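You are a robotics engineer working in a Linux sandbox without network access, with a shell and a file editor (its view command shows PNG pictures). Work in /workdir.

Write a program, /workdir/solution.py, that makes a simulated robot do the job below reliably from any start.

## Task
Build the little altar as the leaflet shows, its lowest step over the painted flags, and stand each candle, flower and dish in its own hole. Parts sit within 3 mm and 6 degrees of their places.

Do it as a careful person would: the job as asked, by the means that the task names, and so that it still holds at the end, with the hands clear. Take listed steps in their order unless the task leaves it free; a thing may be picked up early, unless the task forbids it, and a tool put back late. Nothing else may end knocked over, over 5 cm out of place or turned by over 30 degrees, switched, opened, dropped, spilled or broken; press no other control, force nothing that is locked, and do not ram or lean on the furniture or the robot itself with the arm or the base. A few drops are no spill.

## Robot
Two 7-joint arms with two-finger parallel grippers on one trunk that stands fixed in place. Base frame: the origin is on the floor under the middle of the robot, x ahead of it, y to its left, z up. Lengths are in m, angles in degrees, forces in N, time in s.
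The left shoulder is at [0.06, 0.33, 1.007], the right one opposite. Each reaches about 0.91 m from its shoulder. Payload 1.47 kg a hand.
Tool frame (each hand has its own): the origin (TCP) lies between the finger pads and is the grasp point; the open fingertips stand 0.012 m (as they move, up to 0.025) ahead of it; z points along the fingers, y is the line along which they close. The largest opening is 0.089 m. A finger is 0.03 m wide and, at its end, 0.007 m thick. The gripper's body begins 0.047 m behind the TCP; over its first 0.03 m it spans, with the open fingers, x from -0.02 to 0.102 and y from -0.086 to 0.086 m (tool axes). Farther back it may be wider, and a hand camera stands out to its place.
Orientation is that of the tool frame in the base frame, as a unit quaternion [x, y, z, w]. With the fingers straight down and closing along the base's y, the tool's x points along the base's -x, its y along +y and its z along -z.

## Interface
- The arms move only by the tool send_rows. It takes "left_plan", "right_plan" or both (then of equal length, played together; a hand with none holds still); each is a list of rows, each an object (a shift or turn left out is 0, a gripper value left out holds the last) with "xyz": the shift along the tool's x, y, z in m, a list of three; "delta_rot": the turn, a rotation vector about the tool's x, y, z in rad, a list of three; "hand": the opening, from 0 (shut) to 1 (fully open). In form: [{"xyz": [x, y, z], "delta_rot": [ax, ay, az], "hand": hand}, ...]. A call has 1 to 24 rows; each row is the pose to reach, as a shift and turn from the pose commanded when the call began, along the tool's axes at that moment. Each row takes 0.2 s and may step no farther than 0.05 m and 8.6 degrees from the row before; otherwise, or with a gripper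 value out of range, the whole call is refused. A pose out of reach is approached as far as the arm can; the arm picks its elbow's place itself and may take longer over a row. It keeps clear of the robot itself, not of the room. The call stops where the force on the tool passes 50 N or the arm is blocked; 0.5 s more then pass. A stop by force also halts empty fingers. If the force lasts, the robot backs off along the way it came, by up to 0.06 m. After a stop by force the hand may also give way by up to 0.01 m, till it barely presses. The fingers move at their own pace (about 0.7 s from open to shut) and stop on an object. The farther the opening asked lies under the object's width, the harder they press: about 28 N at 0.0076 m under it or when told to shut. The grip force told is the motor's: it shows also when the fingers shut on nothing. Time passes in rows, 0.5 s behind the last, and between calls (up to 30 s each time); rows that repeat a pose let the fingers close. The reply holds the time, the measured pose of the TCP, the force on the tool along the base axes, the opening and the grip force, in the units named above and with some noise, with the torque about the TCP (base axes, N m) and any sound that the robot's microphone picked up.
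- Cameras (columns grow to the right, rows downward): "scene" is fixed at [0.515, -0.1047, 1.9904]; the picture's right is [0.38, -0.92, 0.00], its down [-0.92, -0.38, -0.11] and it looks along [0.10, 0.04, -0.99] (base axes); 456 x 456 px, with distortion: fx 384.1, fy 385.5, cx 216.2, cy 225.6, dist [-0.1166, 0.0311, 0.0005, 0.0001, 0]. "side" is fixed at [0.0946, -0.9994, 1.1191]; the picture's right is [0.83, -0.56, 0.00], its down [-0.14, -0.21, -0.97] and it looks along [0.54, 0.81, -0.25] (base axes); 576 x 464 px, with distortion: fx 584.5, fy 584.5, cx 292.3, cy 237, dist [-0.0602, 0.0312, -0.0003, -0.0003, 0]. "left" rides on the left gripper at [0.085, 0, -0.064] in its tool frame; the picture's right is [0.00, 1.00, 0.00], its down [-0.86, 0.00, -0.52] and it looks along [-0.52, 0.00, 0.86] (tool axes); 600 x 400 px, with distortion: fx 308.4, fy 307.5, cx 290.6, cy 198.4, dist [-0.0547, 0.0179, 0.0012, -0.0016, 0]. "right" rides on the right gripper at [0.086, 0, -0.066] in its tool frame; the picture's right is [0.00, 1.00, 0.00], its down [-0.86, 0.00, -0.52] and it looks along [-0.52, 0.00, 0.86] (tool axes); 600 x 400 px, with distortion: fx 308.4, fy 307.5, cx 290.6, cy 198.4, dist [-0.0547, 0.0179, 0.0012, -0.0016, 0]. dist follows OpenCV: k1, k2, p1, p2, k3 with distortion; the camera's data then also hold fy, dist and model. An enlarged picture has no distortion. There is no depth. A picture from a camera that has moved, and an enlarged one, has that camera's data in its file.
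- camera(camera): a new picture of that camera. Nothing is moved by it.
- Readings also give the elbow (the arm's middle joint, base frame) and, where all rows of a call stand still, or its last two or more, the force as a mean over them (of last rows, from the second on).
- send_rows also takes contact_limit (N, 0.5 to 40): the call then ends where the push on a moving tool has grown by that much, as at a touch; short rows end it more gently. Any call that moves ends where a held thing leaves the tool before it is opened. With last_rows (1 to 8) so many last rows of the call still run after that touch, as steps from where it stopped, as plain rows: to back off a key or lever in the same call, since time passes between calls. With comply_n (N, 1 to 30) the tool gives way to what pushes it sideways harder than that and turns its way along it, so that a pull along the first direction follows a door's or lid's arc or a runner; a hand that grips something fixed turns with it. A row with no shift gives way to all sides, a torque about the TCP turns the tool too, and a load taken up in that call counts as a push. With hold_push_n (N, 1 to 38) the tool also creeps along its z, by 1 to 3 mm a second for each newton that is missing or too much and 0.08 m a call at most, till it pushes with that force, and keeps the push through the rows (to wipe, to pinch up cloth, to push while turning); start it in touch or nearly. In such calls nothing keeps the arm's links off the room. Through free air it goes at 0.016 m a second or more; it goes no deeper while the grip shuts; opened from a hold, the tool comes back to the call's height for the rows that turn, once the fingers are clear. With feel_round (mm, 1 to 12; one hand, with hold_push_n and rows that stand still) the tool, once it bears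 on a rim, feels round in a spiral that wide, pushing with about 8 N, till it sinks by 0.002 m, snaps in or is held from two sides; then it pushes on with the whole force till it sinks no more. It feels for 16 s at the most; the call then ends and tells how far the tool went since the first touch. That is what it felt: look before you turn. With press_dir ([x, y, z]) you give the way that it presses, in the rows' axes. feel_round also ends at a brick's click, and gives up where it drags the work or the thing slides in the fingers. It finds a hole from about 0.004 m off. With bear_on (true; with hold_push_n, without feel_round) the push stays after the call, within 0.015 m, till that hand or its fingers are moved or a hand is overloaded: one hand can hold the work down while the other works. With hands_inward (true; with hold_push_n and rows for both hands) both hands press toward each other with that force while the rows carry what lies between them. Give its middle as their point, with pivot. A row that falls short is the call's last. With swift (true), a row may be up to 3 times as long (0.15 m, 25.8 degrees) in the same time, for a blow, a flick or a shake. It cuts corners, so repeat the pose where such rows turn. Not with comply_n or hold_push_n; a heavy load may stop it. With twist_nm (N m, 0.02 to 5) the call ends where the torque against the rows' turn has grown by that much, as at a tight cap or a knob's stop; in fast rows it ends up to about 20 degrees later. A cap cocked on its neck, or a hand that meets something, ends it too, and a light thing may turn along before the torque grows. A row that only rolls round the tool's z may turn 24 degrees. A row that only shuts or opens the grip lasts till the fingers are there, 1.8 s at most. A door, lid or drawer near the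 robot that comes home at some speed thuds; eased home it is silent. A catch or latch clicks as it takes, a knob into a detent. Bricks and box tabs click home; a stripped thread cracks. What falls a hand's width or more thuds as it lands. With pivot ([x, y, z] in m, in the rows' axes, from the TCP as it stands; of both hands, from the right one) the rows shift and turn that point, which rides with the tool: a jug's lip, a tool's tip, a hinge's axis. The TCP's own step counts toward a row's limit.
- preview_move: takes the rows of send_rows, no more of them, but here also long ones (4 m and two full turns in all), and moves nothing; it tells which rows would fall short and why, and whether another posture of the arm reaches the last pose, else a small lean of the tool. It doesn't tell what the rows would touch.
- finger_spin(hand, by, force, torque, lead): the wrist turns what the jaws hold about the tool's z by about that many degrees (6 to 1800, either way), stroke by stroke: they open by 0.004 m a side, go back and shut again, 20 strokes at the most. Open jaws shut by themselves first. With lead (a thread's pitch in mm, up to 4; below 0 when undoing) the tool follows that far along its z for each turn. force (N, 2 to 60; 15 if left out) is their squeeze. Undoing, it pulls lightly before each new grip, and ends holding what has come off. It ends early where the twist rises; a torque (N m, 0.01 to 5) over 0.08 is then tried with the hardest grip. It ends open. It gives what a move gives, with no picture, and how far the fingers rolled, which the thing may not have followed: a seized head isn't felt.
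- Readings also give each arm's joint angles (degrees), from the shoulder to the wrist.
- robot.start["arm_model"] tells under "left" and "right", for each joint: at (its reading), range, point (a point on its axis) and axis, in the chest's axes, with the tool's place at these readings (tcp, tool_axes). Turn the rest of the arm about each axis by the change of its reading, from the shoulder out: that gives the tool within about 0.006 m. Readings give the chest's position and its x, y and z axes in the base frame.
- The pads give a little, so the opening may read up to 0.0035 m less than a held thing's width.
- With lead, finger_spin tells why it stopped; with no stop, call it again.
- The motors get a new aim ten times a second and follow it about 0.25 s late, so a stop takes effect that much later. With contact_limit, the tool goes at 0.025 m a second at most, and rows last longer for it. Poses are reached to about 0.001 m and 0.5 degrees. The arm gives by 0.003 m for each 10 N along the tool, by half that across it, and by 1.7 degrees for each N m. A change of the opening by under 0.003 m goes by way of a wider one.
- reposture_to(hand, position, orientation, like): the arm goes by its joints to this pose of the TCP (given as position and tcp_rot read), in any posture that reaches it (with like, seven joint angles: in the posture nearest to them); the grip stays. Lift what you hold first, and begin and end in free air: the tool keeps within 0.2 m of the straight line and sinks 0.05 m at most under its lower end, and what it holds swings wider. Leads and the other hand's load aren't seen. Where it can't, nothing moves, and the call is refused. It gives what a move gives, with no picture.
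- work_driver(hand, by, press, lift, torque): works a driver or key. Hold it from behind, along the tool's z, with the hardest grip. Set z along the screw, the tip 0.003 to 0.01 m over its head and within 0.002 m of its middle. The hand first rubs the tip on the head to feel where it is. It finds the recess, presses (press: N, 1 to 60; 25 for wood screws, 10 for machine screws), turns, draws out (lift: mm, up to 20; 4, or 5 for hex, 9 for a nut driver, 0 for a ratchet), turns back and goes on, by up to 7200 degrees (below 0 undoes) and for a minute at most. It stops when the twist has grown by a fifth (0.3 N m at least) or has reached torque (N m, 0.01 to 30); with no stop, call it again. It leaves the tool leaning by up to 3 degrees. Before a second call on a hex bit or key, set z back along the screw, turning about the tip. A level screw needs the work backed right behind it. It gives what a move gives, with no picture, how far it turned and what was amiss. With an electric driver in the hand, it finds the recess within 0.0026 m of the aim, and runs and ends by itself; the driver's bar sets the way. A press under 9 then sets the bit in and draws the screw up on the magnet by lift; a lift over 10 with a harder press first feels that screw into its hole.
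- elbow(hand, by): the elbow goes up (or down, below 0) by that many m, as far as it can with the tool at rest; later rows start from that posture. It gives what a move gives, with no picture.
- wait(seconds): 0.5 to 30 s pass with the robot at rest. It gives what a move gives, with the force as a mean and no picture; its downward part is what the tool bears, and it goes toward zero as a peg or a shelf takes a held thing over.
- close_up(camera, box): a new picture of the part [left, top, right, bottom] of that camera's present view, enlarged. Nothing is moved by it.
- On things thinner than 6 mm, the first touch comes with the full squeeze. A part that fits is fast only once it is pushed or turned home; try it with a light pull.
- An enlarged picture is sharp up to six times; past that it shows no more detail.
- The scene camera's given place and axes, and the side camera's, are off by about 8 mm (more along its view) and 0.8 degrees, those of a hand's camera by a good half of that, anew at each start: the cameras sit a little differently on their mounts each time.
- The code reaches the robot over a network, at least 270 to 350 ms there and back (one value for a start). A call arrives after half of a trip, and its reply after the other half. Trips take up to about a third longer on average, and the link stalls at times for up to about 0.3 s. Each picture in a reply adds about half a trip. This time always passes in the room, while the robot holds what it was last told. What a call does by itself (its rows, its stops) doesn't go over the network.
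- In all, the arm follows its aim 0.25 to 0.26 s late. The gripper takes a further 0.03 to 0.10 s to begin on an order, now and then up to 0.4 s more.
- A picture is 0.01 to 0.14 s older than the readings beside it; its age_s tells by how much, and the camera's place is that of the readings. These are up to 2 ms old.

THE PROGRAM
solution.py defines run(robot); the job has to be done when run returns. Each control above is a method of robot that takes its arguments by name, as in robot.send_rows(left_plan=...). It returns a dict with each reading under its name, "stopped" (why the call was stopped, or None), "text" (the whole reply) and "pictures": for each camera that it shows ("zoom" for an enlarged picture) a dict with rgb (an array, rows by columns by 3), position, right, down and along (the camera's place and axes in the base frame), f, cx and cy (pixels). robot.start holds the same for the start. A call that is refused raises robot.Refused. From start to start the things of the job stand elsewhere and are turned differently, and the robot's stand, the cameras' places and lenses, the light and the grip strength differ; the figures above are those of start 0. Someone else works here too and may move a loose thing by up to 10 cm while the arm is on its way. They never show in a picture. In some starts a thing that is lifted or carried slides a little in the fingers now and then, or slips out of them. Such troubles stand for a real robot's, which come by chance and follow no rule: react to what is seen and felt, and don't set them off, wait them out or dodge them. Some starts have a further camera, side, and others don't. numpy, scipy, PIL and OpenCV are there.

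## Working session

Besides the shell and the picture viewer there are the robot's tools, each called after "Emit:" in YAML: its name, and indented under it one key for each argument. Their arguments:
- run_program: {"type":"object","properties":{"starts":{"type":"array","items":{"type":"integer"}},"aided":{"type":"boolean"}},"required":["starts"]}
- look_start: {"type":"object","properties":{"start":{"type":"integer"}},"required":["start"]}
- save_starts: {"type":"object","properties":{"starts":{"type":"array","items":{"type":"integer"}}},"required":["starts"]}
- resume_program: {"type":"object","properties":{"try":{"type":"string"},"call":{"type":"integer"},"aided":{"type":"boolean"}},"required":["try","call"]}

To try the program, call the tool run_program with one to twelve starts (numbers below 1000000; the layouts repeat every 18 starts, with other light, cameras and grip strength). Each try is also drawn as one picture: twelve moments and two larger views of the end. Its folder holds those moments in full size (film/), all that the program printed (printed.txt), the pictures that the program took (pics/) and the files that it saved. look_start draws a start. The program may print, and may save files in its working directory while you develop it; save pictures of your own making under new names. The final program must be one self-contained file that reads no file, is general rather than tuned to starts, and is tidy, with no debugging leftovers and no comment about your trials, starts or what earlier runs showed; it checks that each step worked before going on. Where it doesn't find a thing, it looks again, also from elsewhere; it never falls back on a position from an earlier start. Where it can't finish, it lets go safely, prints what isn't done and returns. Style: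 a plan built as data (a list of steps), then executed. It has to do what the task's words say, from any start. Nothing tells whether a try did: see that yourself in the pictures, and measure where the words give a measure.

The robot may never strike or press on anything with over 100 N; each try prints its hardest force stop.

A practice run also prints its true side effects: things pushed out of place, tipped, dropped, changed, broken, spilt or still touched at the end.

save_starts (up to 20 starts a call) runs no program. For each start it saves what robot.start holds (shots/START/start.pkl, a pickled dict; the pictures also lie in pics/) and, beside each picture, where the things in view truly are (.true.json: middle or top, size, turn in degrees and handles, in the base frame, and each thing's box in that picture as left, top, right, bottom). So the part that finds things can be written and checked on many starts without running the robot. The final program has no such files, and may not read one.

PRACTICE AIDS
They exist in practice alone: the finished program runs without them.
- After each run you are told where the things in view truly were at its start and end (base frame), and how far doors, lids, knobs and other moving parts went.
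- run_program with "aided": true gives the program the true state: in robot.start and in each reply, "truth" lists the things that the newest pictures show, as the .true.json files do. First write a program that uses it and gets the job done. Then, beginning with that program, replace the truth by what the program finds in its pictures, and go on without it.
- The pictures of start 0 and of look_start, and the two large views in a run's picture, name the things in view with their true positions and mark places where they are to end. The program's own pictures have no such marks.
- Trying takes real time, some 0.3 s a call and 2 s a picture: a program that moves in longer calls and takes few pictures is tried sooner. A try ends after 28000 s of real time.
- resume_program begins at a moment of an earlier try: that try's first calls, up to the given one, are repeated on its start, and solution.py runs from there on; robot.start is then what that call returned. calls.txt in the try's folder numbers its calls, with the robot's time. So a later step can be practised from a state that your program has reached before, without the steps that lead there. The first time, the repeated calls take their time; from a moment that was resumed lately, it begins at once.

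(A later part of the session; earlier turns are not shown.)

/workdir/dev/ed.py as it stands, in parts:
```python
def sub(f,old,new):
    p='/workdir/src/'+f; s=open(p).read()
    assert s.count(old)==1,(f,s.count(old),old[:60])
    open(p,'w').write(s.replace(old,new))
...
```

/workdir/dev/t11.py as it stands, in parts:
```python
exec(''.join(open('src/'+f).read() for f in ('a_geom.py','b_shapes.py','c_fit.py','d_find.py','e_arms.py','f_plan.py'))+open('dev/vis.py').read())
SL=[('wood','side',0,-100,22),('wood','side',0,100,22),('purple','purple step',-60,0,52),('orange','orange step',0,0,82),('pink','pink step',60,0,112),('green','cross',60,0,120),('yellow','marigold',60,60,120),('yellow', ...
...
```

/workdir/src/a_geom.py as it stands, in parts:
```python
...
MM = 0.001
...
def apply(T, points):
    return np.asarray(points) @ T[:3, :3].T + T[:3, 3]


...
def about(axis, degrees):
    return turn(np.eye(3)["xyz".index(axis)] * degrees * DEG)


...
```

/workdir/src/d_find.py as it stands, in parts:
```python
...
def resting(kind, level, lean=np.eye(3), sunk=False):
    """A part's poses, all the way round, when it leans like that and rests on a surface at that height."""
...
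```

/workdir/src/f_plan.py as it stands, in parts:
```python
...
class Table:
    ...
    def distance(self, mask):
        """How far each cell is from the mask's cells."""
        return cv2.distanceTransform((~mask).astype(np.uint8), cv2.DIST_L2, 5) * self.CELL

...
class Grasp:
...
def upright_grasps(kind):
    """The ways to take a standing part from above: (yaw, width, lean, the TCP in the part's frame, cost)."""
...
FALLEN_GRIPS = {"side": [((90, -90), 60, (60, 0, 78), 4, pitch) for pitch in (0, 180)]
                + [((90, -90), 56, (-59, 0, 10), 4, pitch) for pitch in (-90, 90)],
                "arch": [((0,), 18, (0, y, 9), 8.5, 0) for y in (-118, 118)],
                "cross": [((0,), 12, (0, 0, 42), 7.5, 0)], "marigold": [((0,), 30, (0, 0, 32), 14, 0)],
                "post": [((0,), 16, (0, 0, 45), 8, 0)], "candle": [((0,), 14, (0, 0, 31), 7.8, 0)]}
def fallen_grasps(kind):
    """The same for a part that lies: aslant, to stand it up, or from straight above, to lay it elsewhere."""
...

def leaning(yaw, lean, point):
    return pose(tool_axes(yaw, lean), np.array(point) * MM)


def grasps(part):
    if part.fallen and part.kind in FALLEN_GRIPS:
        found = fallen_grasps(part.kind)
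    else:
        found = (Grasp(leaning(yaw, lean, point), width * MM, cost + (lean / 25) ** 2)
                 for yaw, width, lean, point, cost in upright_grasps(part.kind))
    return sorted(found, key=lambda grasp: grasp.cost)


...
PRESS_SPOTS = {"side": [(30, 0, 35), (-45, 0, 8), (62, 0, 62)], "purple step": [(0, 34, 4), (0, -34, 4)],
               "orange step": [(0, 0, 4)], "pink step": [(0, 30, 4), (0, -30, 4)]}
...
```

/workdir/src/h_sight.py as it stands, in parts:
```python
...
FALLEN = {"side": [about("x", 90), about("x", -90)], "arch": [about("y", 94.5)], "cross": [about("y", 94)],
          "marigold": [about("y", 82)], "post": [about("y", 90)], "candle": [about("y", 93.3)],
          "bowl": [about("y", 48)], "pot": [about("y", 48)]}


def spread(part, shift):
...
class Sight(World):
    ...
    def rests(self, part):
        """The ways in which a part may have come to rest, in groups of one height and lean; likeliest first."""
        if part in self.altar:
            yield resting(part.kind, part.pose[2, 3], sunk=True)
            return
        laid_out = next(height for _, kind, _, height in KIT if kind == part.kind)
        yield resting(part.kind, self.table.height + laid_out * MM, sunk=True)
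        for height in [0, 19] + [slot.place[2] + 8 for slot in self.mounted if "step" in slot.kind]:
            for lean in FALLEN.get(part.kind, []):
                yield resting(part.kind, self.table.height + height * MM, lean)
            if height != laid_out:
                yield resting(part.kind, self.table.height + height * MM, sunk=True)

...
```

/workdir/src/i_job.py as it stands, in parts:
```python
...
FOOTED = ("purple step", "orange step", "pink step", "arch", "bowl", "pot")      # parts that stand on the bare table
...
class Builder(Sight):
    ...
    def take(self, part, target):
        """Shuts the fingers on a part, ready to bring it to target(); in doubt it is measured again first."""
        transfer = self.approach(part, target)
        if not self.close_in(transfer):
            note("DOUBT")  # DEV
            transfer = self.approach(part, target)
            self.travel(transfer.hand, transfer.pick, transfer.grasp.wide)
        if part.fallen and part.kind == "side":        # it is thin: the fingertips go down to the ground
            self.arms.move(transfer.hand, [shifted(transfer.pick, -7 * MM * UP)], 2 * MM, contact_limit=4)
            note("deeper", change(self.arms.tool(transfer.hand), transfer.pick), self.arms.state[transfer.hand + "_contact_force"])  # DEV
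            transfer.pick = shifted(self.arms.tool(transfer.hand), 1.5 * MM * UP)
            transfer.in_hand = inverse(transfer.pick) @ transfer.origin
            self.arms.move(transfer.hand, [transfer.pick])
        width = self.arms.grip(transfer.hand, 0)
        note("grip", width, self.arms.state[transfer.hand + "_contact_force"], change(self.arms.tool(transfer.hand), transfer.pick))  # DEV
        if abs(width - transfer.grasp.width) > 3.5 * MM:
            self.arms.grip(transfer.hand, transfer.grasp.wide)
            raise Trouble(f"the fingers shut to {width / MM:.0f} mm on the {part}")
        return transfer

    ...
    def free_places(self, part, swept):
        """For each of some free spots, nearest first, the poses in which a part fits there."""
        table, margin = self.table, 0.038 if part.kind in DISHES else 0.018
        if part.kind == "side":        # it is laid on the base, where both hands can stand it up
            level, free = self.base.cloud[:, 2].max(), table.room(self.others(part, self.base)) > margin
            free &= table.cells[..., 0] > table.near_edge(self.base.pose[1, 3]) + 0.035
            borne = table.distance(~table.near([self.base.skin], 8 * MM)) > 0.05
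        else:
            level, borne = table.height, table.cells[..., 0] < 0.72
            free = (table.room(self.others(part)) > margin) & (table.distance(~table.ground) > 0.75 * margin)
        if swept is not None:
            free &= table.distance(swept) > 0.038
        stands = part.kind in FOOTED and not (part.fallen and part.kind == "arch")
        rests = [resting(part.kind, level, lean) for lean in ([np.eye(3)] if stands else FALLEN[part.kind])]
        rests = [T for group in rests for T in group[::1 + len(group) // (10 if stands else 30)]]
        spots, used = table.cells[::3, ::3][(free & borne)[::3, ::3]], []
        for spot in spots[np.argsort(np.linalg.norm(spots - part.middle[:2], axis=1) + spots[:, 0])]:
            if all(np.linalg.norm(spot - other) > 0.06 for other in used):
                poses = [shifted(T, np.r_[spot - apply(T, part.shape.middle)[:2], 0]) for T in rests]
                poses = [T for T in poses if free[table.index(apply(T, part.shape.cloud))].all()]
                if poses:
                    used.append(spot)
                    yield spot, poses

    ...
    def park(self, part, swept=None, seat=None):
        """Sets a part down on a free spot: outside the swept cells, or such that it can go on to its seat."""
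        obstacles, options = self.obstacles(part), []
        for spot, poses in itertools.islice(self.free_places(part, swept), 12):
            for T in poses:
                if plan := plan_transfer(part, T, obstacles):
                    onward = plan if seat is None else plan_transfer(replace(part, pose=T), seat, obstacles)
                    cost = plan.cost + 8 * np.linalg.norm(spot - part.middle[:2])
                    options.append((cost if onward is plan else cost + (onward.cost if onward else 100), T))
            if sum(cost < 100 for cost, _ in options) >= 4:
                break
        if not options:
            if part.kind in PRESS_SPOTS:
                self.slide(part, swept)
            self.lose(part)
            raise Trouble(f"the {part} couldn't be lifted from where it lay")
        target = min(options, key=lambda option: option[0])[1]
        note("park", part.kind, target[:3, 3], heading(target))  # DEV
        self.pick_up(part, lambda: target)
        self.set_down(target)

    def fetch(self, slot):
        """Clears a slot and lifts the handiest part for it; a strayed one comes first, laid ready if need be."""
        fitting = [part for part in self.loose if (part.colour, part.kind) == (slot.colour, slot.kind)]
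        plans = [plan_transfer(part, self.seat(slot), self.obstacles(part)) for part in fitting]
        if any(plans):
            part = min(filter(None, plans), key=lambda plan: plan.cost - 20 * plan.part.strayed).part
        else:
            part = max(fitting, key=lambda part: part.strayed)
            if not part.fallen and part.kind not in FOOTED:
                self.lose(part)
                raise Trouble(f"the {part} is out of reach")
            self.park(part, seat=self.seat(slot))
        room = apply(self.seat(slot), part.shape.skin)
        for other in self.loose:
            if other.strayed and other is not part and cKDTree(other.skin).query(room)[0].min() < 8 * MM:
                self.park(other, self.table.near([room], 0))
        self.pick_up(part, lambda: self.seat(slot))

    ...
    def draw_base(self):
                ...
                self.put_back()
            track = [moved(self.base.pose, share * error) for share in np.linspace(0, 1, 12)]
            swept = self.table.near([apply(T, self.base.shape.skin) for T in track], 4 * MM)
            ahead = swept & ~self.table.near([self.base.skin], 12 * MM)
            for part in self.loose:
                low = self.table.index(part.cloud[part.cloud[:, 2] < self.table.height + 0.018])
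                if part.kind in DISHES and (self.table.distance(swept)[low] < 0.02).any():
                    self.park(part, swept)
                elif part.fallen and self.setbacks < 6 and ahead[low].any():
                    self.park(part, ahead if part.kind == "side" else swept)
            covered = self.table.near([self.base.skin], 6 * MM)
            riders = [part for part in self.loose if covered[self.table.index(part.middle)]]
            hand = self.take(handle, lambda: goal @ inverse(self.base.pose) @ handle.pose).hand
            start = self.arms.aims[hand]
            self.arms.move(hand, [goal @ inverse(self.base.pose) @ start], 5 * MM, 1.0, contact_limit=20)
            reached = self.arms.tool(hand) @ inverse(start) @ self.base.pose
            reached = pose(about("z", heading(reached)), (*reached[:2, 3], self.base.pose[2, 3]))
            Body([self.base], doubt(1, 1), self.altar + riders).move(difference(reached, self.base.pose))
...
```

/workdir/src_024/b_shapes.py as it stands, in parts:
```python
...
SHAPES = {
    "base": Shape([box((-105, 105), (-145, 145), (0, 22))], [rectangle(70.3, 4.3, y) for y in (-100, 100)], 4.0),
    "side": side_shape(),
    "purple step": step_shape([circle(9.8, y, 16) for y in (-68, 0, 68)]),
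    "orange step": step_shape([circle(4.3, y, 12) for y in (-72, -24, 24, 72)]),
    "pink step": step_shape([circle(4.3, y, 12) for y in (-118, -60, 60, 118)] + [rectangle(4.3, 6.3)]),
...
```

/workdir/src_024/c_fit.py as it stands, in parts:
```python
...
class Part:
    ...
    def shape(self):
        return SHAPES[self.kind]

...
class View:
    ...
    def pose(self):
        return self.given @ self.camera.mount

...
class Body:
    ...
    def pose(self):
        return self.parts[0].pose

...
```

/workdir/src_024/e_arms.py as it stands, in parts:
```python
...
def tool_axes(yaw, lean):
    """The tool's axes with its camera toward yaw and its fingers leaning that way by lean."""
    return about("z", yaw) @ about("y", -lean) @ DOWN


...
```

```bash
cd /workdir && cat src/a_geom.py; sed -n 1,264p src/c_fit.py; cat dev/vis.py; grep -h "slipped" runs/0{1,2}[0-9]_start*/printed.txt | sed 's/.*: the //' | sort | uniq -c
```

```text
"""Builds the little altar of the leaflet with both arms.

Every part has a small solid model. Parts are found by their colour and outline and then measured by
fitting the model's edges to the pictures; the same fit finds how the cameras really sit. The job
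itself is the list PLAN at the end of this file.
"""
import copy
import itertools
from dataclasses import dataclass, field, replace
from functools import cached_property

import cv2
import numpy as np
from scipy.ndimage import maximum_filter
from scipy.spatial import ConvexHull, cKDTree
from scipy.spatial.transform import Rotation

MM = 0.001
DEG = np.pi / 180
UP = np.array([0.0, 0.0, 1.0])
HANDS = ("left", "right")


# ---------------------------------------------------------------- poses

def pose(rotation=None, position=(0, 0, 0)):
    T = np.eye(4)
    if rotation is not None:
        T[:3, :3] = rotation
    T[:3, 3] = position
    return T


def inverse(T):
    return pose(T[:3, :3].T, -T[:3, :3].T @ T[:3, 3])


def apply(T, points):
    return np.asarray(points) @ T[:3, :3].T + T[:3, 3]


def shifted(T, by):
    return pose(T[:3, :3], T[:3, 3] + by)


def turn(vector):
    return cv2.Rodrigues(np.asarray(vector, float))[0]


def turn_vector(rotation):
    return Rotation.from_matrix(rotation).as_rotvec()


def about(axis, degrees):
    return turn(np.eye(3)["xyz".index(axis)] * degrees * DEG)


def unit(v):
    return v / np.maximum(np.linalg.norm(v, axis=-1, keepdims=True), 1e-12)


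def difference(A, B):
    """The shift and the turn, in base axes, that take pose B to pose A."""
    return np.r_[A[:3, 3] - B[:3, 3], turn_vector(A[:3, :3] @ B[:3, :3].T)]


def moved(T, step):
    return pose(turn(step[3:]) @ T[:3, :3], T[:3, 3] + step[:3])


def heading(T):
    return np.arctan2(T[1, 0] - T[0, 1], T[0, 0] + T[1, 1]) / DEG


def tilt(T):
    return np.arccos(np.clip(T[2, 2], -1, 1)) / DEG


# ---------------------------------------------------------------- measuring in pictures

@dataclass(eq=False)
class Part:
    colour: str
    kind: str
    pose: np.ndarray = None
    sunk: bool = True          # its peg or tongue is hidden in a hole
    shaded: bool = False       # it is held, and its colour dimmed by the hand
    strayed: bool = False      # it has been lost and found again
    support: float = 0.0       # how well the pictures bore out its last fit, 0 to 1

    def __str__(self):
        return self.kind if self.colour in self.kind else f"{self.colour} {self.kind}"

    @property
    def shape(self):
        return SHAPES[self.kind]

    @property
    def fallen(self):
        return tilt(self.pose) > 30

    @property
    def middle(self):
        return apply(self.pose, self.shape.middle)

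    @property
    def cloud(self):
        return apply(self.pose, self.shape.cloud)

    @property
    def skin(self):
        return apply(self.pose, self.shape.skin)


@dataclass(eq=False)
class Camera:
    """What is learnt about one camera: how it really sits, and the colour in which it shows the table."""
    doubt: np.ndarray = field(default_factory=lambda: np.r_[[8 * MM] * 3, [0.8 * DEG] * 3])
    mount: np.ndarray = field(default_factory=pose)
    table_colour: np.ndarray = None


class View:
    """One undistorted picture, with the grippers that may hide things in it."""

    def __init__(self, picture, camera, blockers=()):
        self.rgb = np.asarray(picture["rgb"], np.float32)
        self.size = np.array(self.rgb.shape[1::-1])
        self.f = picture["f"]
        self.centre = np.array([picture["cx"], picture["cy"]])
        axes = np.array([picture["right"], picture["down"], picture["along"]]).T
        self.given = pose(Rotation.from_matrix(axes).as_matrix(), picture["position"])
        self.camera, self.blockers = camera, list(blockers)
        self.maps = {}

    @property
    def pose(self):
        return self.given @ self.camera.mount

    def project(self, points):
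        local = apply(inverse(self.pose), points)
        depth = np.maximum(local[..., 2], 1e-3)
        return local[..., :2] / depth[..., None] * self.f + self.centre, depth

    def slacken(self, shift, degrees):
        """Lets this view alone shift a little in a fit, so that only what it shows side by side counts."""
        self.given = self.pose
        self.camera = Camera(np.r_[[shift * MM] * 3, [degrees * DEG] * 3], table_colour=self.camera.table_colour)
        return self.camera

    def at_height(self, pixels, z):
        T = self.pose
        rays = np.c_[(pixels - self.centre) / self.f, np.ones(len(pixels))] @ T[:3, :3].T
        return T[:3, 3] + rays * ((z - T[2, 3]) / np.minimum(rays[:, 2], -1e-3))[:, None]

    def contains(self, pixels, border=4):
        return ((pixels > border) & (pixels < self.size - 1 - border)).all(-1)

    def hidden(self, points, parts, grippers=True):
        eye = self.pose[:3, 3]
        rays, length = unit(points - eye), np.linalg.norm(points - eye, axis=1)
        hit = np.full(len(points), np.inf)
        for solid, T in self.blockers * grippers + [(p.shape, p.pose) for p in parts]:
            hit = np.minimum(hit, solid.first_hit(apply(inverse(T), eye), rays @ T[:3, :3]))
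        return hit < length - 1.5 * MM


def sample(image, pixels):
    """An image's values at an array of pixel places."""
    grid = pixels.reshape(len(pixels), -1, 2).astype(np.float32)
    values = cv2.remap(image, grid, None, cv2.INTER_LINEAR, borderMode=cv2.BORDER_REPLICATE)
    return values.reshape(pixels.shape[:-1] + image.shape[2:])


class Contour:
    """The edge points of a part that a view should show, with their normals pointing off the part."""

    def __init__(self, view, part, others=(), whole=False):
        shape, T = part.shape, part.pose
        sight = unit(apply(inverse(T), view.pose[:3, 3]) - shape.points)
        first, second = (shape.first * sight).sum(1), (shape.second * sight).sum(1)
        outline = np.where(shape.rim, first > 0.2, first * second < 0)
        crease = shape.sharp & ~shape.rim & (first > 0.15) & (second > 0.15)
        pick = np.flatnonzero((outline | crease) & ((shape.points[:, 2] > -1e-4) | (not part.sunk)))
        across = np.cross(shape.tangents[pick], sight[pick])
        length = shape.lengths[pick] * np.linalg.norm(across, axis=1)
        outward = shape.second[pick] + ~shape.rim[pick, None] * shape.first[pick]
        across = unit(across * np.sign((across * outward).sum(1))[:, None]) @ T[:3, :3].T
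        points = apply(T, shape.points[pick])
        pixels, depth = view.project(points)
        seen = (view.contains(pixels) | whole) & (depth > 0.02)
        seen[seen] = ~view.hidden(points[seen] + 0.4 * MM * across[seen], [part, *others], not whole)
        self.view, self.part, pick = view, part, pick[seen]
        self.local, self.outline, self.painted = shape.points[pick], outline[pick], shape.painted[pick]
        self.unsure = 0.5 * (part.shaded | ~self.painted)
        self.length, self.pixels, self.scale = length[seen], pixels[seen], view.f / depth[seen]
        self.slack = np.where(shape.lumpy[pick], 2.5 * MM, 0)
        tangent = unit(view.project(points[seen] + 1e-4 * shape.tangents[pick] @ T[:3, :3].T)[0] - self.pixels)
        self.normals = tangent[:, ::-1] * [1, -1]
        off = view.project(points[seen] + 1e-4 * across[seen])[0] - self.pixels
        self.normals *= np.sign((self.normals * off).sum(1))[:, None]

    def scan(self, reach):
        """Lists the picture's edges across each point: how far off they lie (px) and how much they count."""
        count = int(np.clip((reach + self.slack.max()) * np.median(self.scale), 3, 70)) + 3
        steps = np.arange(-count, count + 1.0)
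        line = self.pixels[:, None] + steps[:, None] * self.normals[:, None]
        side = self.normals[:, None, ::-1] * [1, -1]
        colours = np.mean([sample(self.view.rgb, line + k * side) for k in (-1.5, 0, 1.5)], axis=0)
        slope = np.linalg.norm(colours[:, 2:] - colours[:, :-2], axis=2)
        before, peak, after = slope[:, :-2], slope[:, 1:-1], slope[:, 2:]
        fine = 0.5 * (before - after) / np.minimum(before - 2 * peak + after, -1e-3)
        contrast = peak / (np.linalg.norm(colours[:, 2:-2], axis=2) + 30)
        strength = np.where((peak >= before) & (peak > after), contrast ** 2 / (contrast ** 2 + 0.1 ** 2), 0)
        like = likeness(colours, self.part.colour, self.view.camera) * self.painted[:, None]
        inside, outside = np.maximum(like[:, :-4], self.unsure[:, None]), like[:, 4:]
        strength *= np.where(self.outline[:, None], (0.15 + 0.85 * inside) * (1 - 0.72 * outside), 0.4 * inside + 0.05)
        self.offsets = steps[2:-2] + np.clip(fine, -0.5, 0.5)
        self.strength = strength * self.view.contains(line[:, 2:-2], 1)

    def offset(self):
        """How far each point has moved along its normal since the scan, in px."""
        return ((self.view.project(apply(self.part.pose, self.local))[0] - self.pixels) * self.normals).sum(1)

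    def match(self, width):
        """The gap (px) from each point to its likeliest edge within about width (m), and its weight."""
        gaps = self.offsets - self.offset()[:, None]
        score = self.strength * np.exp(-0.5 * (gaps / np.maximum((width + self.slack) * self.scale, 0.8)[:, None]) ** 2)
        best = np.arange(len(score)), score.argmax(1)
        return gaps[best], score[best]

    def pin(self, part):
        """Keeps just the edges that match now, as what this view says about that part."""
        gap, score = self.match(0.5 * MM)
        self.offsets, self.strength, self.part = (gap + self.offset())[:, None], score[:, None], part

    def pull(self):
        """The points in the base frame, and how their offsets change as they move there."""
        T, points = self.view.pose, apply(self.part.pose, self.local)
        lean = -((self.pixels - self.view.centre) / self.view.f * self.normals).sum(1)
        return points, np.c_[self.normals, lean] @ T[:3, :3].T * self.scale[:, None]


def doubt(shift, degrees, axes=None):
    """The covariance of a pose from its spreads in mm and degrees, along the given axes."""
    spread = np.diag(np.r_[np.broadcast_to(shift, 3) * MM, np.broadcast_to(degrees, 3) * DEG] ** 2)
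    axes = np.kron(np.eye(2), np.eye(3) if axes is None else axes)
    return axes @ spread @ axes.T


class Body:
    """Parts that move as one in a fit, and how far they may be from where they are thought to be.

    Riders move along, but their edges aren't used.
    """

    def __init__(self, parts, covariance, riders=()):
        self.parts, self.covariance = list(parts), covariance
        self.riders = [part for part in riders if part not in self.parts]
        self.prior, self.weight = self.pose.copy(), np.linalg.inv(covariance)

    @property
    def pose(self):
        return self.parts[0].pose

    def move(self, step):
        rotation, origin = turn(step[3:]), self.pose[:3, 3]
        change = pose(rotation, origin + step[:3] - rotation @ origin)
        for part in self.parts + self.riders:
            part.pose = change @ part.pose


def contours(views, parts, scene, reach):
    found = [Contour(view, part, [p for p in scene if p is not part]) for view in views for part in parts
             if view.contains(view.project(part.cloud)[0]).any()]
    found = [c for c in found if len(c.pixels) > 3]
    for contour in found:
        contour.scan(reach)
    return found


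def solve(found, bodies, cameras, widths):
    """Moves the bodies, and the cameras' mounts, till the contours lie on the edges that they scanned."""
    size = 6 * (len(bodies) + len(cameras))
    slot = {part: i for i, body in enumerate(bodies) for part in body.parts}
    slot.update({camera: len(bodies) + i for i, camera in enumerate(cameras)})
    spans = np.arange(size).reshape(-1, 6)
    for width in widths:
        normal, right = np.zeros((size, size)), np.zeros(size)
        for body, span in zip(bodies, spans):
            normal[np.ix_(span, span)], right[span] = body.weight, body.weight @ difference(body.prior, body.pose)
        for camera in cameras:
            span = spans[slot[camera]]
            normal[span, span], right[span] = camera.doubt ** -2, difference(pose(), camera.mount) / camera.doubt ** 2
        for c in found:
            gap, score = c.match(width)
            points, pull = c.pull()
            rows = np.c_[pull, np.cross(points - bodies[slot[c.part]].pose[:3, 3], pull)]
            span = spans[slot[c.part]]
            if c.view.camera in cameras:
                eye, axes = c.view.pose[:3, 3], c.view.given[:3, :3]
                rows = np.c_[rows, -pull @ axes, -np.cross(points - eye, pull) @ axes]
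                span = np.r_[span, spans[slot[c.view.camera]]]
            noise = (0.5 * min(width, 2 * MM) + c.slack) * c.scale
            weight = score * c.length / (6 * MM) / (0.3 ** 2 + noise ** 2)
            normal[np.ix_(span, span)] += (rows.T * weight) @ rows
            right[span] += (rows.T * weight) @ gap
        covariance = np.linalg.inv(normal)
        step = covariance @ right
        for body, span in zip(bodies, spans):
            body.move(step[span])
            body.covariance = covariance[np.ix_(span, span)]
        for camera in cameras:
            camera.mount = moved(camera.mount, step[spans[slot[camera]]])


def fit(views, bodies, scene, reach, cameras=()):
    """Lays the bodies' edges on those in the views, from at most about reach away."""
    parts = [part for body in bodies for part in body.parts]
    for widths in (np.geomspace(reach / 2, 0.6 * MM, 7), np.geomspace(1.0 * MM, 0.3 * MM, 5)):
        found = contours(views, parts, scene, 2.5 * widths[0])
        solve(found, bodies, cameras, widths)
    for part in parts:
        part.support = support([c for c in found if c.part is part])
    return found


def support(found, width=0.5 * MM):
    """The share of the outline in view that lies on fitting edges."""
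    shown = sum((c.length * c.outline * np.minimum(c.match(width)[1] / 0.4, 1)).sum() for c in found)
    return shown / (sum((c.length * c.outline).sum() for c in found) + 10 * MM)


def evidence(found):
    """The length (mm) of model edge that lies on fitting edges, less that which doesn't."""
    total = 0.0
    for c in found:
        hit = np.minimum(c.match(0.5 * MM)[1] / 0.4, 1)
        total += c.length @ np.where(c.outline, hit - np.where(c.painted, 0.55, 0.3), 0.5 * hit - 0.15)
    return total / MM
import pickle, json, sys, time
sys.path.insert(0,'dev')
import numpy as np, cv2
from util import sheet
np.set_printoptions(precision=2, suppress=True, linewidth=170)
def undist(p):
    if 'dist' not in p: return p
    K=np.array([[p['f'],0,p['cx']],[0,p['fy'],p['cy']],[0,0,1]]); K2=K.copy(); K2[1,1]=p['f']
    m=cv2.initUndistortRectifyMap(K,np.array(p['dist']),None,K2,p['rgb'].shape[1::-1],cv2.CV_32FC1)
    q=dict(p); q['rgb']=cv2.remap(p['rgb'],m[0],m[1],cv2.INTER_CUBIC,borderMode=cv2.BORDER_REPLICATE); del q['dist']; return q
def load(start,run='009'):
    L=pickle.load(open(f'runs/{run}_start{start}/log.pkl','rb'))
    cams={k:Camera() for k in ('left','right','scene','side')}
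    V=[]
    for l in L:
        v=View(undist(l['pic']),cams[l['cam']],[(gripper_solid(l['w'][h]),l['T'][h]) for h in HANDS]); v.name=l['cam']; v.log=l; V.append(v)
    for k,c in cams.items():
        L=[]
        for v in V:
            if v.name!=k: continue
            G=np.stack(np.meshgrid(np.arange(.56,.92,.005),np.arange(-.6,.55,.005),[.74]),-1).reshape(-1,3)
            u=v.project(G)[0]; ok=v.contains(u); ok[ok]=~v.hidden(G[ok],[])
            if ok.any(): L.append(sample(v.rgb,u[ok]))
        if L: c.table_colour=commonest(np.vstack(L))
    return V,cams
def truth_parts(things):
    P=[]
    steps=sorted([t for t in things if t['name']=='altar step'],key=lambda t:t['centre'][1])
    for t in things:
        n=t['name']; c=np.array(t['centre']); R=about('z',t['yaw']+90); lo=t['foot_top_z'][0]
        if n=='altar base': P.append(Part('brown','base',pose(R,[*c[:2],lo])))
        elif n=='stepped side': P.append(Part('wood','side',pose(R,[*c[:2],lo+.018])))
        elif n=='altar step':
            col=['purple','pink','orange'][steps.index(t)]
            R=R@about('y',t['tilt'])
            P.append(Part(col,col+' step',pose(R,c-R[:,2]*.004)))
        elif n=='wooden cross': P.append(Part('green','cross',pose(R,[*c[:2],lo+.012])))
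        elif n=='arch post': P.append(Part('wood','post',pose(R,[*c[:2],lo+.012])))
        elif n=='potted marigold': P.append(Part('yellow','marigold',pose(R,[*c[:2],lo+.012])))
        elif n=='altar candle': P.append(Part('blue' if c[0]<.62 and c[1]<-.3 else 'white','candle',pose(R,[*c[:2],lo+.012])))
        elif n=='gourd bowl': P.append(Part('cream','bowl',pose(R,[*c[:2],lo+.006])))
    return P
def truth(start): return truth_parts(json.load(open(f'shots/{start%18}/pics/000_scene.true.json'))['things'])
def overlay(v,parts,scene=None,up=2,crop=None,gamma=.7,width=.0005):
    im=cv2.resize((255*(v.rgb/255)**gamma).astype(np.uint8),None,fx=up,fy=up,interpolation=cv2.INTER_CUBIC)
    for c in contours([v],parts,scene if scene is not None else parts,.002):
        g,s=c.match(width)
        for u,n,sc,o in zip(c.pixels,c.normals,s,c.outline):
            col=(0,255,0) if sc>.2 else (255,0,0)
            if not o: col=(0,255,255) if sc>.1 else (0,0,255)
            q=(u+.5)*up-.5
            cv2.circle(im,(int(q[0]*16),int(q[1]*16)),12,col,-1,cv2.LINE_AA,4)
    if crop is not None:
        x0,y0,x1,y1=[int(k*up) for k in crop]; im=im[max(y0,0):y1,max(x0,0):x1]
    return im
      1 Stopped, because the wood side slipped out of the fingers. Not done:
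      3 orange step slipped out of the fingers
      1 pink step slipped out of the fingers
      4 purple step slipped out of the fingers
     31 wood side slipped out of the fingers
```

```bash
cd /workdir && cat dev/replay.py dev/state.py dev/resume.py dev/hooks.py; for f in $(grep -l "wood side slipped" runs/0{1,2}[0-9]_start*/printed.txt); do d=$(dirname $f); if ! grep -q DROP $d/log.txt 2>/dev/null; then echo $d $(tail -1 $f | cut -c1-40) $(sed -n '/wood side slipped/,$p' $d/log.txt | grep -E "seek wood side|settled" | head -12 | awk '{print $5,$8,$9,$10,$6}' | tr '\n' ';' | cut -c1-260); fi; done
```

```text
"""Replays a recorded run offline: replay.py RUNDIR [last call] ; keeps (tag, call, views, parts) in K"""
import sys, glob, os, copy
def load_calls(d):
    import pickle, cv2
    L=[]
    with open(d+'/calls.pkl','rb') as f:
        while True:
            try: L.append(pickle.load(f))
            except EOFError: break
    return L
class Done(BaseException): pass
class Replay:
    class Refused(Exception): pass
    def __init__(s,d,last=10**9):
        s.L=load_calls(d); s.start=s.L[0][2]; s.i=0; s.last=last; s.pics=sorted(glob.glob(d+'/pics/*_zoom.png'),key=lambda f:int(os.path.basename(f).split('_')[0])); s.k=0
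    def __getattr__(s,name):
        def call(**kw):
            s.i+=1
            if s.i>=len(s.L) or s.i>s.last: raise Done()
            n,a,r=s.L[s.i]
            if n!=name: raise Done(f'diverged at {s.i}: {n} vs {name}')
            if isinstance(r,str): raise s.Refused(r)
            if r['pictures']: r['pictures']['zoom']['rgb']=cv2.imread(s.pics[s.k])[...,::-1].copy(); s.k+=1
            return r
        return call
def replay(d,last=10**9,echo=True):
    exec(compile(open(d+'/solution.py').read(),d+'/solution.py','exec'),globals()); exec(open('dev/vis.py').read(),globals())
    DEV['echo']=True; K=[]
    if not echo: globals()['note']=lambda *a:None
    def kp(tag,views,parts):
        K.append((tag,DEV['calls'],[dict(pic=dict(rgb=v.rgb.astype(np.uint8),f=v.f,cx=v.centre[0],cy=v.centre[1],position=v.given[:3,3],right=v.given[:3,0],down=v.given[:3,1],along=v.given[:3,2]),mount=v.camera.mount.copy(),colour=v.camera.table_colour,grippers=[(s.corners[:,1].max(),T) for s,T in v.blockers],w=[[r[h+'_grip_width'] for _,_,r in R.L[:R.i+1] if h+'_grip_width' in r][-1] for h in HANDS]) for v in views],[(p.colour,p.kind,p.pose.copy(),p.sunk) for p in parts]))
    DEV['keep']=kp; R=Replay(d,last)
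    try: run(R)
    except Done as e: print('done',e)
    pickle.dump(K,open(d+'/kept.pkl','wb')); return K
if __name__=='__main__': replay(sys.argv[1],int(sys.argv[2]) if len(sys.argv)>2 else 10**9,False)
"""state.py RUNDIR CALL: replays and pickles the builder's world to RUNDIR/state_CALL.pkl"""
import sys, pickle
exec(open('dev/replay.py').read().split("def replay(")[0])
d,last=sys.argv[1],int(sys.argv[2])
exec(compile(open(d+'/solution.py').read(),d+'/solution.py','exec'))
DEV['echo']=True; note=lambda *a:None
_init=World.__init__
def init(self,robot): globals()['B']=self; _init(self,robot)
World.__init__=init
try: run(Replay(d,last))
except Done as e: print('done',e)
P=lambda p:(p.colour,p.kind,p.pose.copy(),p.sunk)
pickle.dump(dict(table=B.table.__dict__,parts=[P(p) for p in B.parts],lost=[P(p) for p in B.lost],base=B.parts.index(B.base),
  mounted=[((s.colour,s.kind,s.place),B.parts.index(p)) for s,p in B.mounted.items()],aims=B.arms.aims),open(f'{d}/state_{last}.pkl','wb'))

# ---- DEV: replays a recorded try up to a call, then goes on with the live robot
exec(open('/workdir/dev/replay.py').read().split("def replay(")[0])
class Resumed:
    def __init__(s, robot):
        s.robot, s.old, s.Refused = robot, Replay('/workdir/runs/' + RESUME[0]), robot.Refused
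        s.start = s.old.start
    def __getattr__(s, name):
        return getattr(s.old if s.old.i < RESUME[1] else s.robot, name)
_run = run
def run(robot): return _run(Resumed(robot))

# ---- DEV hooks
import pickle, time, os, glob, traceback
np.set_printoptions(precision=3, suppress=True, linewidth=200)
DEV = dict(clock=0.0, calls=0, pics=0, out=None, t0=time.time())
def note(*a):
    line = '[%d p%d %.0fs c%.0f] ' % (DEV['calls'], DEV['pics'], DEV['clock'], time.process_time()) + ' '.join(str(x) for x in a).replace('np.float64', '').replace('np.float32', '')
    if DEV.get('echo'): print(line)
    else:
        with open('log.txt', 'a') as f: f.write(line + '\n')
def change(A, B):
    d = difference(A, B); return '(%.1f %.1f %.1f|%.1f %.1f %.1f)' % (*(d[:3] / MM), *(d[3:] / DEG))
def describe(h, T):
    P = Posture(h, T)
    return '<%.3f %.3f %.3f yaw%.0f lean%.0f sp%.0f q%s>' % (*T[:3, 3], np.degrees(np.arctan2(-T[0, 1], T[1, 1])) % 360 - 180, np.degrees(np.arcsin(T[2, 0])), P.spare / MM, P.joints[4:].round().astype(int))
def keep(tag, views, parts):
    if DEV.get('keep'): DEV['keep'](tag, views, parts)
class Recorder:
    def __init__(self, robot):
        self.robot, self.start, self.Refused = robot, robot.start, robot.Refused
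        self.save = not DEV.get('echo')
        self.put(('start', {}, robot.start))
    def put(self, entry):
        if self.save:
            n, kw, r = entry
            if isinstance(r, dict) and n != 'start': r = dict(r, pictures={k: {a: b for a, b in p.items() if a != 'rgb'} for k, p in r.get('pictures', {}).items()})
            with open('calls.pkl', 'ab') as f: pickle.dump((n, kw, r), f)
    def __getattr__(self, name):
        def call(**kw):
            try: r = getattr(self.robot, name)(**kw)
            except self.Refused as e:
                self.put((name, kw, str(e))); note('REFUSED', name, e); raise
            DEV['calls'] += 1; DEV['clock'] = r.get('clock', DEV['clock']); DEV['pics'] += bool(r.get('pictures'))
            self.put((name, kw, r))
            if r.get('stopped') and 'contact_limit' not in kw: note('STOP', r['stopped'])
            for l in r['text'].split('\n'):
                if 'sound' in l.lower() or 'out of reach' in l: note('TEXT', l[:200])
            return r
        return call
def recorded(robot): return Recorder(robot)
runs/024_start158 inspect
runs/024_start167 inspectsed: can't read runs/024_start158/log.txt: No such file or directory
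sed: can't read runs/024_start167/log.txt: No such file or directory
```

```bash
cd /workdir; ls dev; for d in runs/0{1,2}[0-9]_start*; do if grep -q "slipped" $d/printed.txt; then echo $(basename $d) $(grep -c DROP $d/log.txt 2>/dev/null) $(grep slipped $d/printed.txt | grep Trouble | sed 's/.*: the //; s/ slipped.*//' | tr '\n' ',') $(grep -c "altar is built" $d/printed.txt); fi; done
```

```text
ba.py
cal.pkl
cal0.pkl
cal12.pkl
cal17.pkl
cal2.pkl
cal21.pkl
cal33.pkl
cal5.pkl
cal52.pkl
cal67.pkl
cal9.pkl
colours.pkl
cut.py
drop.py
drop2.py
e1.py
e2.py
e3.py
e4.py
e5.py
e6.py
ed.py
env.py
fake.py
hooks.py
reach.py
replay.py
resume.py
show.py
state.py
t1.py
t10.py
t11.py
t2.py
t3.py
t4.py
t5.py
t6.py
t7.py
t8.py
t9.py
tb.py
tg.py
tsurvey.py
util.py
v1.py
v2.py
v3.py
vis.py
x_core.py
020_start137 pink step, 1
020_start144 orange step, 1
020_start145 purple step, 1
021_start148 purple step, 1
024_start158 wood side, 0
024_start159 orange step,orange step, 1
024_start162 purple step, 1
024_start167 wood side, 0
024_start168 purple step, 1
025_start231 1 wood side, 1
025_start232 1 wood side,wood side,wood side, 0
025_start233 1 wood side,wood side,wood side, 1
025_start234 1 wood side, 1
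025_start235 1 wood side, 1
025_start236 1 wood side, 0
025_start237 1 wood side,wood side, 0
025_start238 1 wood side, 0
025_start239 1 wood side, 1
025_start241 1 wood side,wood side,wood side, 1
025_start242 1 wood side, 1
026_start243 1 wood side, 1
026_start244 1 wood side, 0
026_start246 1 wood side, 1
026_start247 1 wood side, 1
026_start248 1 wood side, 1
026_start249 1 wood side, 0
026_start250 1 wood side, 1
026_start251 1 wood side, 1
026_start252 1 wood side, 0
026_start253 1 wood side, 1
026_start254 1 wood side, 1
```

```bash
cd /workdir && cp -r src src_026 && cat > /tmp/e.py <<'E'
exec(open('dev/ed.py').read())
sub('c_fit.py','''    @property
    def middle(self):
        return apply(self.pose, self.shape.middle)
''','''    @property
    def on_edge(self):
        """Whether it is a side that has come to stand on one of its edges."""
        return self.kind == "side" and self.strayed and abs(self.pose[2, 1]) < 0.5

    @property
    def middle(self):
        return apply(self.pose, self.shape.middle)
''')
sub('f_plan.py','''def leaning(yaw, lean, point):
''','''def edge_grasps():
    """The ways to pinch a side from all round its rim, as near to its centre of mass as the palm allows."""
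    centre = np.array([16, 0, 28])
    for yaw, lean in itertools.product((0, 180), range(-180, 180, 9)):
        way = tool_axes(yaw, lean)[:, 2]
        back = ((centre - SHAPES["side"].corners / MM) @ way).max() - 30
        if SHAPES["side"].distance((centre - (back - 8) * way)[None] * MM) < 0:
            yield Grasp(leaning(yaw, lean, centre - back * way), 8 * MM, 3 + back / 25)


def leaning(yaw, lean, point):
''')
sub('f_plan.py','''    if part.fallen and part.kind in FALLEN_GRIPS:
        found = fallen_grasps(part.kind)
    else:
        found = (Grasp(leaning(yaw, lean, point), width * MM, cost + (lean / 25) ** 2)
                 for yaw, width, lean, point, cost in upright_grasps(part.kind))
''','''    found = [Grasp(leaning(yaw, lean, point), width * MM, cost + (lean / 25) ** 2)
             for yaw, width, lean, point, cost in upright_grasps(part.kind)]
    if part.on_edge:
        found += edge_grasps()
    elif part.fallen and part.kind in FALLEN_GRIPS:
        found = fallen_grasps(part.kind)
''')
sub('h_sight.py','''          "bowl": [about("y", 48)], "pot": [about("y", 48)]}
''','''          "bowl": [about("y", 48)], "pot": [about("y", 48)]}
ON_EDGE = [about("y", pitch) for pitch in (0, 90, -154.2)]     # a side on its tongue, its back and its steps
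''')
sub('h_sight.py','''            for lean in FALLEN.get(part.kind, []):
                yield resting(part.kind, self.table.height + height * MM, lean)
            if height != laid_out:
''','''            for lean in FALLEN.get(part.kind, []) + ON_EDGE * (part.kind == "side"):
                yield resting(part.kind, self.table.height + height * MM, lean)
            if height != laid_out and part.kind != "side":
''')
sub('i_job.py','''        if part.fallen and part.kind == "side":        # it is thin: the fingertips go down to the ground
''','''        if part.kind == "side" and transfer.grasp.width > 20 * MM:     # it lies flat: the fingertips touch down
''')
sub('i_job.py','''        rests = [resting(part.kind, level, lean) for lean in ([np.eye(3)] if stands else FALLEN[part.kind])]
''','''        leans = [np.eye(3)] if stands else ON_EDGE if part.on_edge else FALLEN[part.kind]
        rests = [resting(part.kind, level, lean) for lean in leans]
''')
sub('i_job.py','''            if part.kind in PRESS_SPOTS:
''','''            if part.kind in PRESS_SPOTS and not part.on_edge:
''')
sub('i_job.py','''            if not part.fallen and part.kind not in FOOTED:
''','''            if not (part.fallen or part.on_edge or part.kind in FOOTED):
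''')
sub('i_job.py','''                elif part.fallen and self.setbacks < 6 and ahead[low].any():
''','''                elif (part.fallen or part.on_edge) and self.setbacks < 6 and ahead[low].any():
''')
E
python3 /tmp/e.py; ./build.sh dev
(python3 dev/replay.py runs/026_start249 178 >/dev/null 2>&1; python3 dev/state.py runs/026_start249 170 ) & (python3 dev/replay.py runs/026_start252 173 > /dev/null 2>&1;  python3 dev/replay.py runs/026_start244 177); wait
```

```text
2094 solution.py
Trouble in the step mount: the wood side slipped out of the fingers
done 
Trouble in the step mount: the wood side slipped out of the fingers
done 
```

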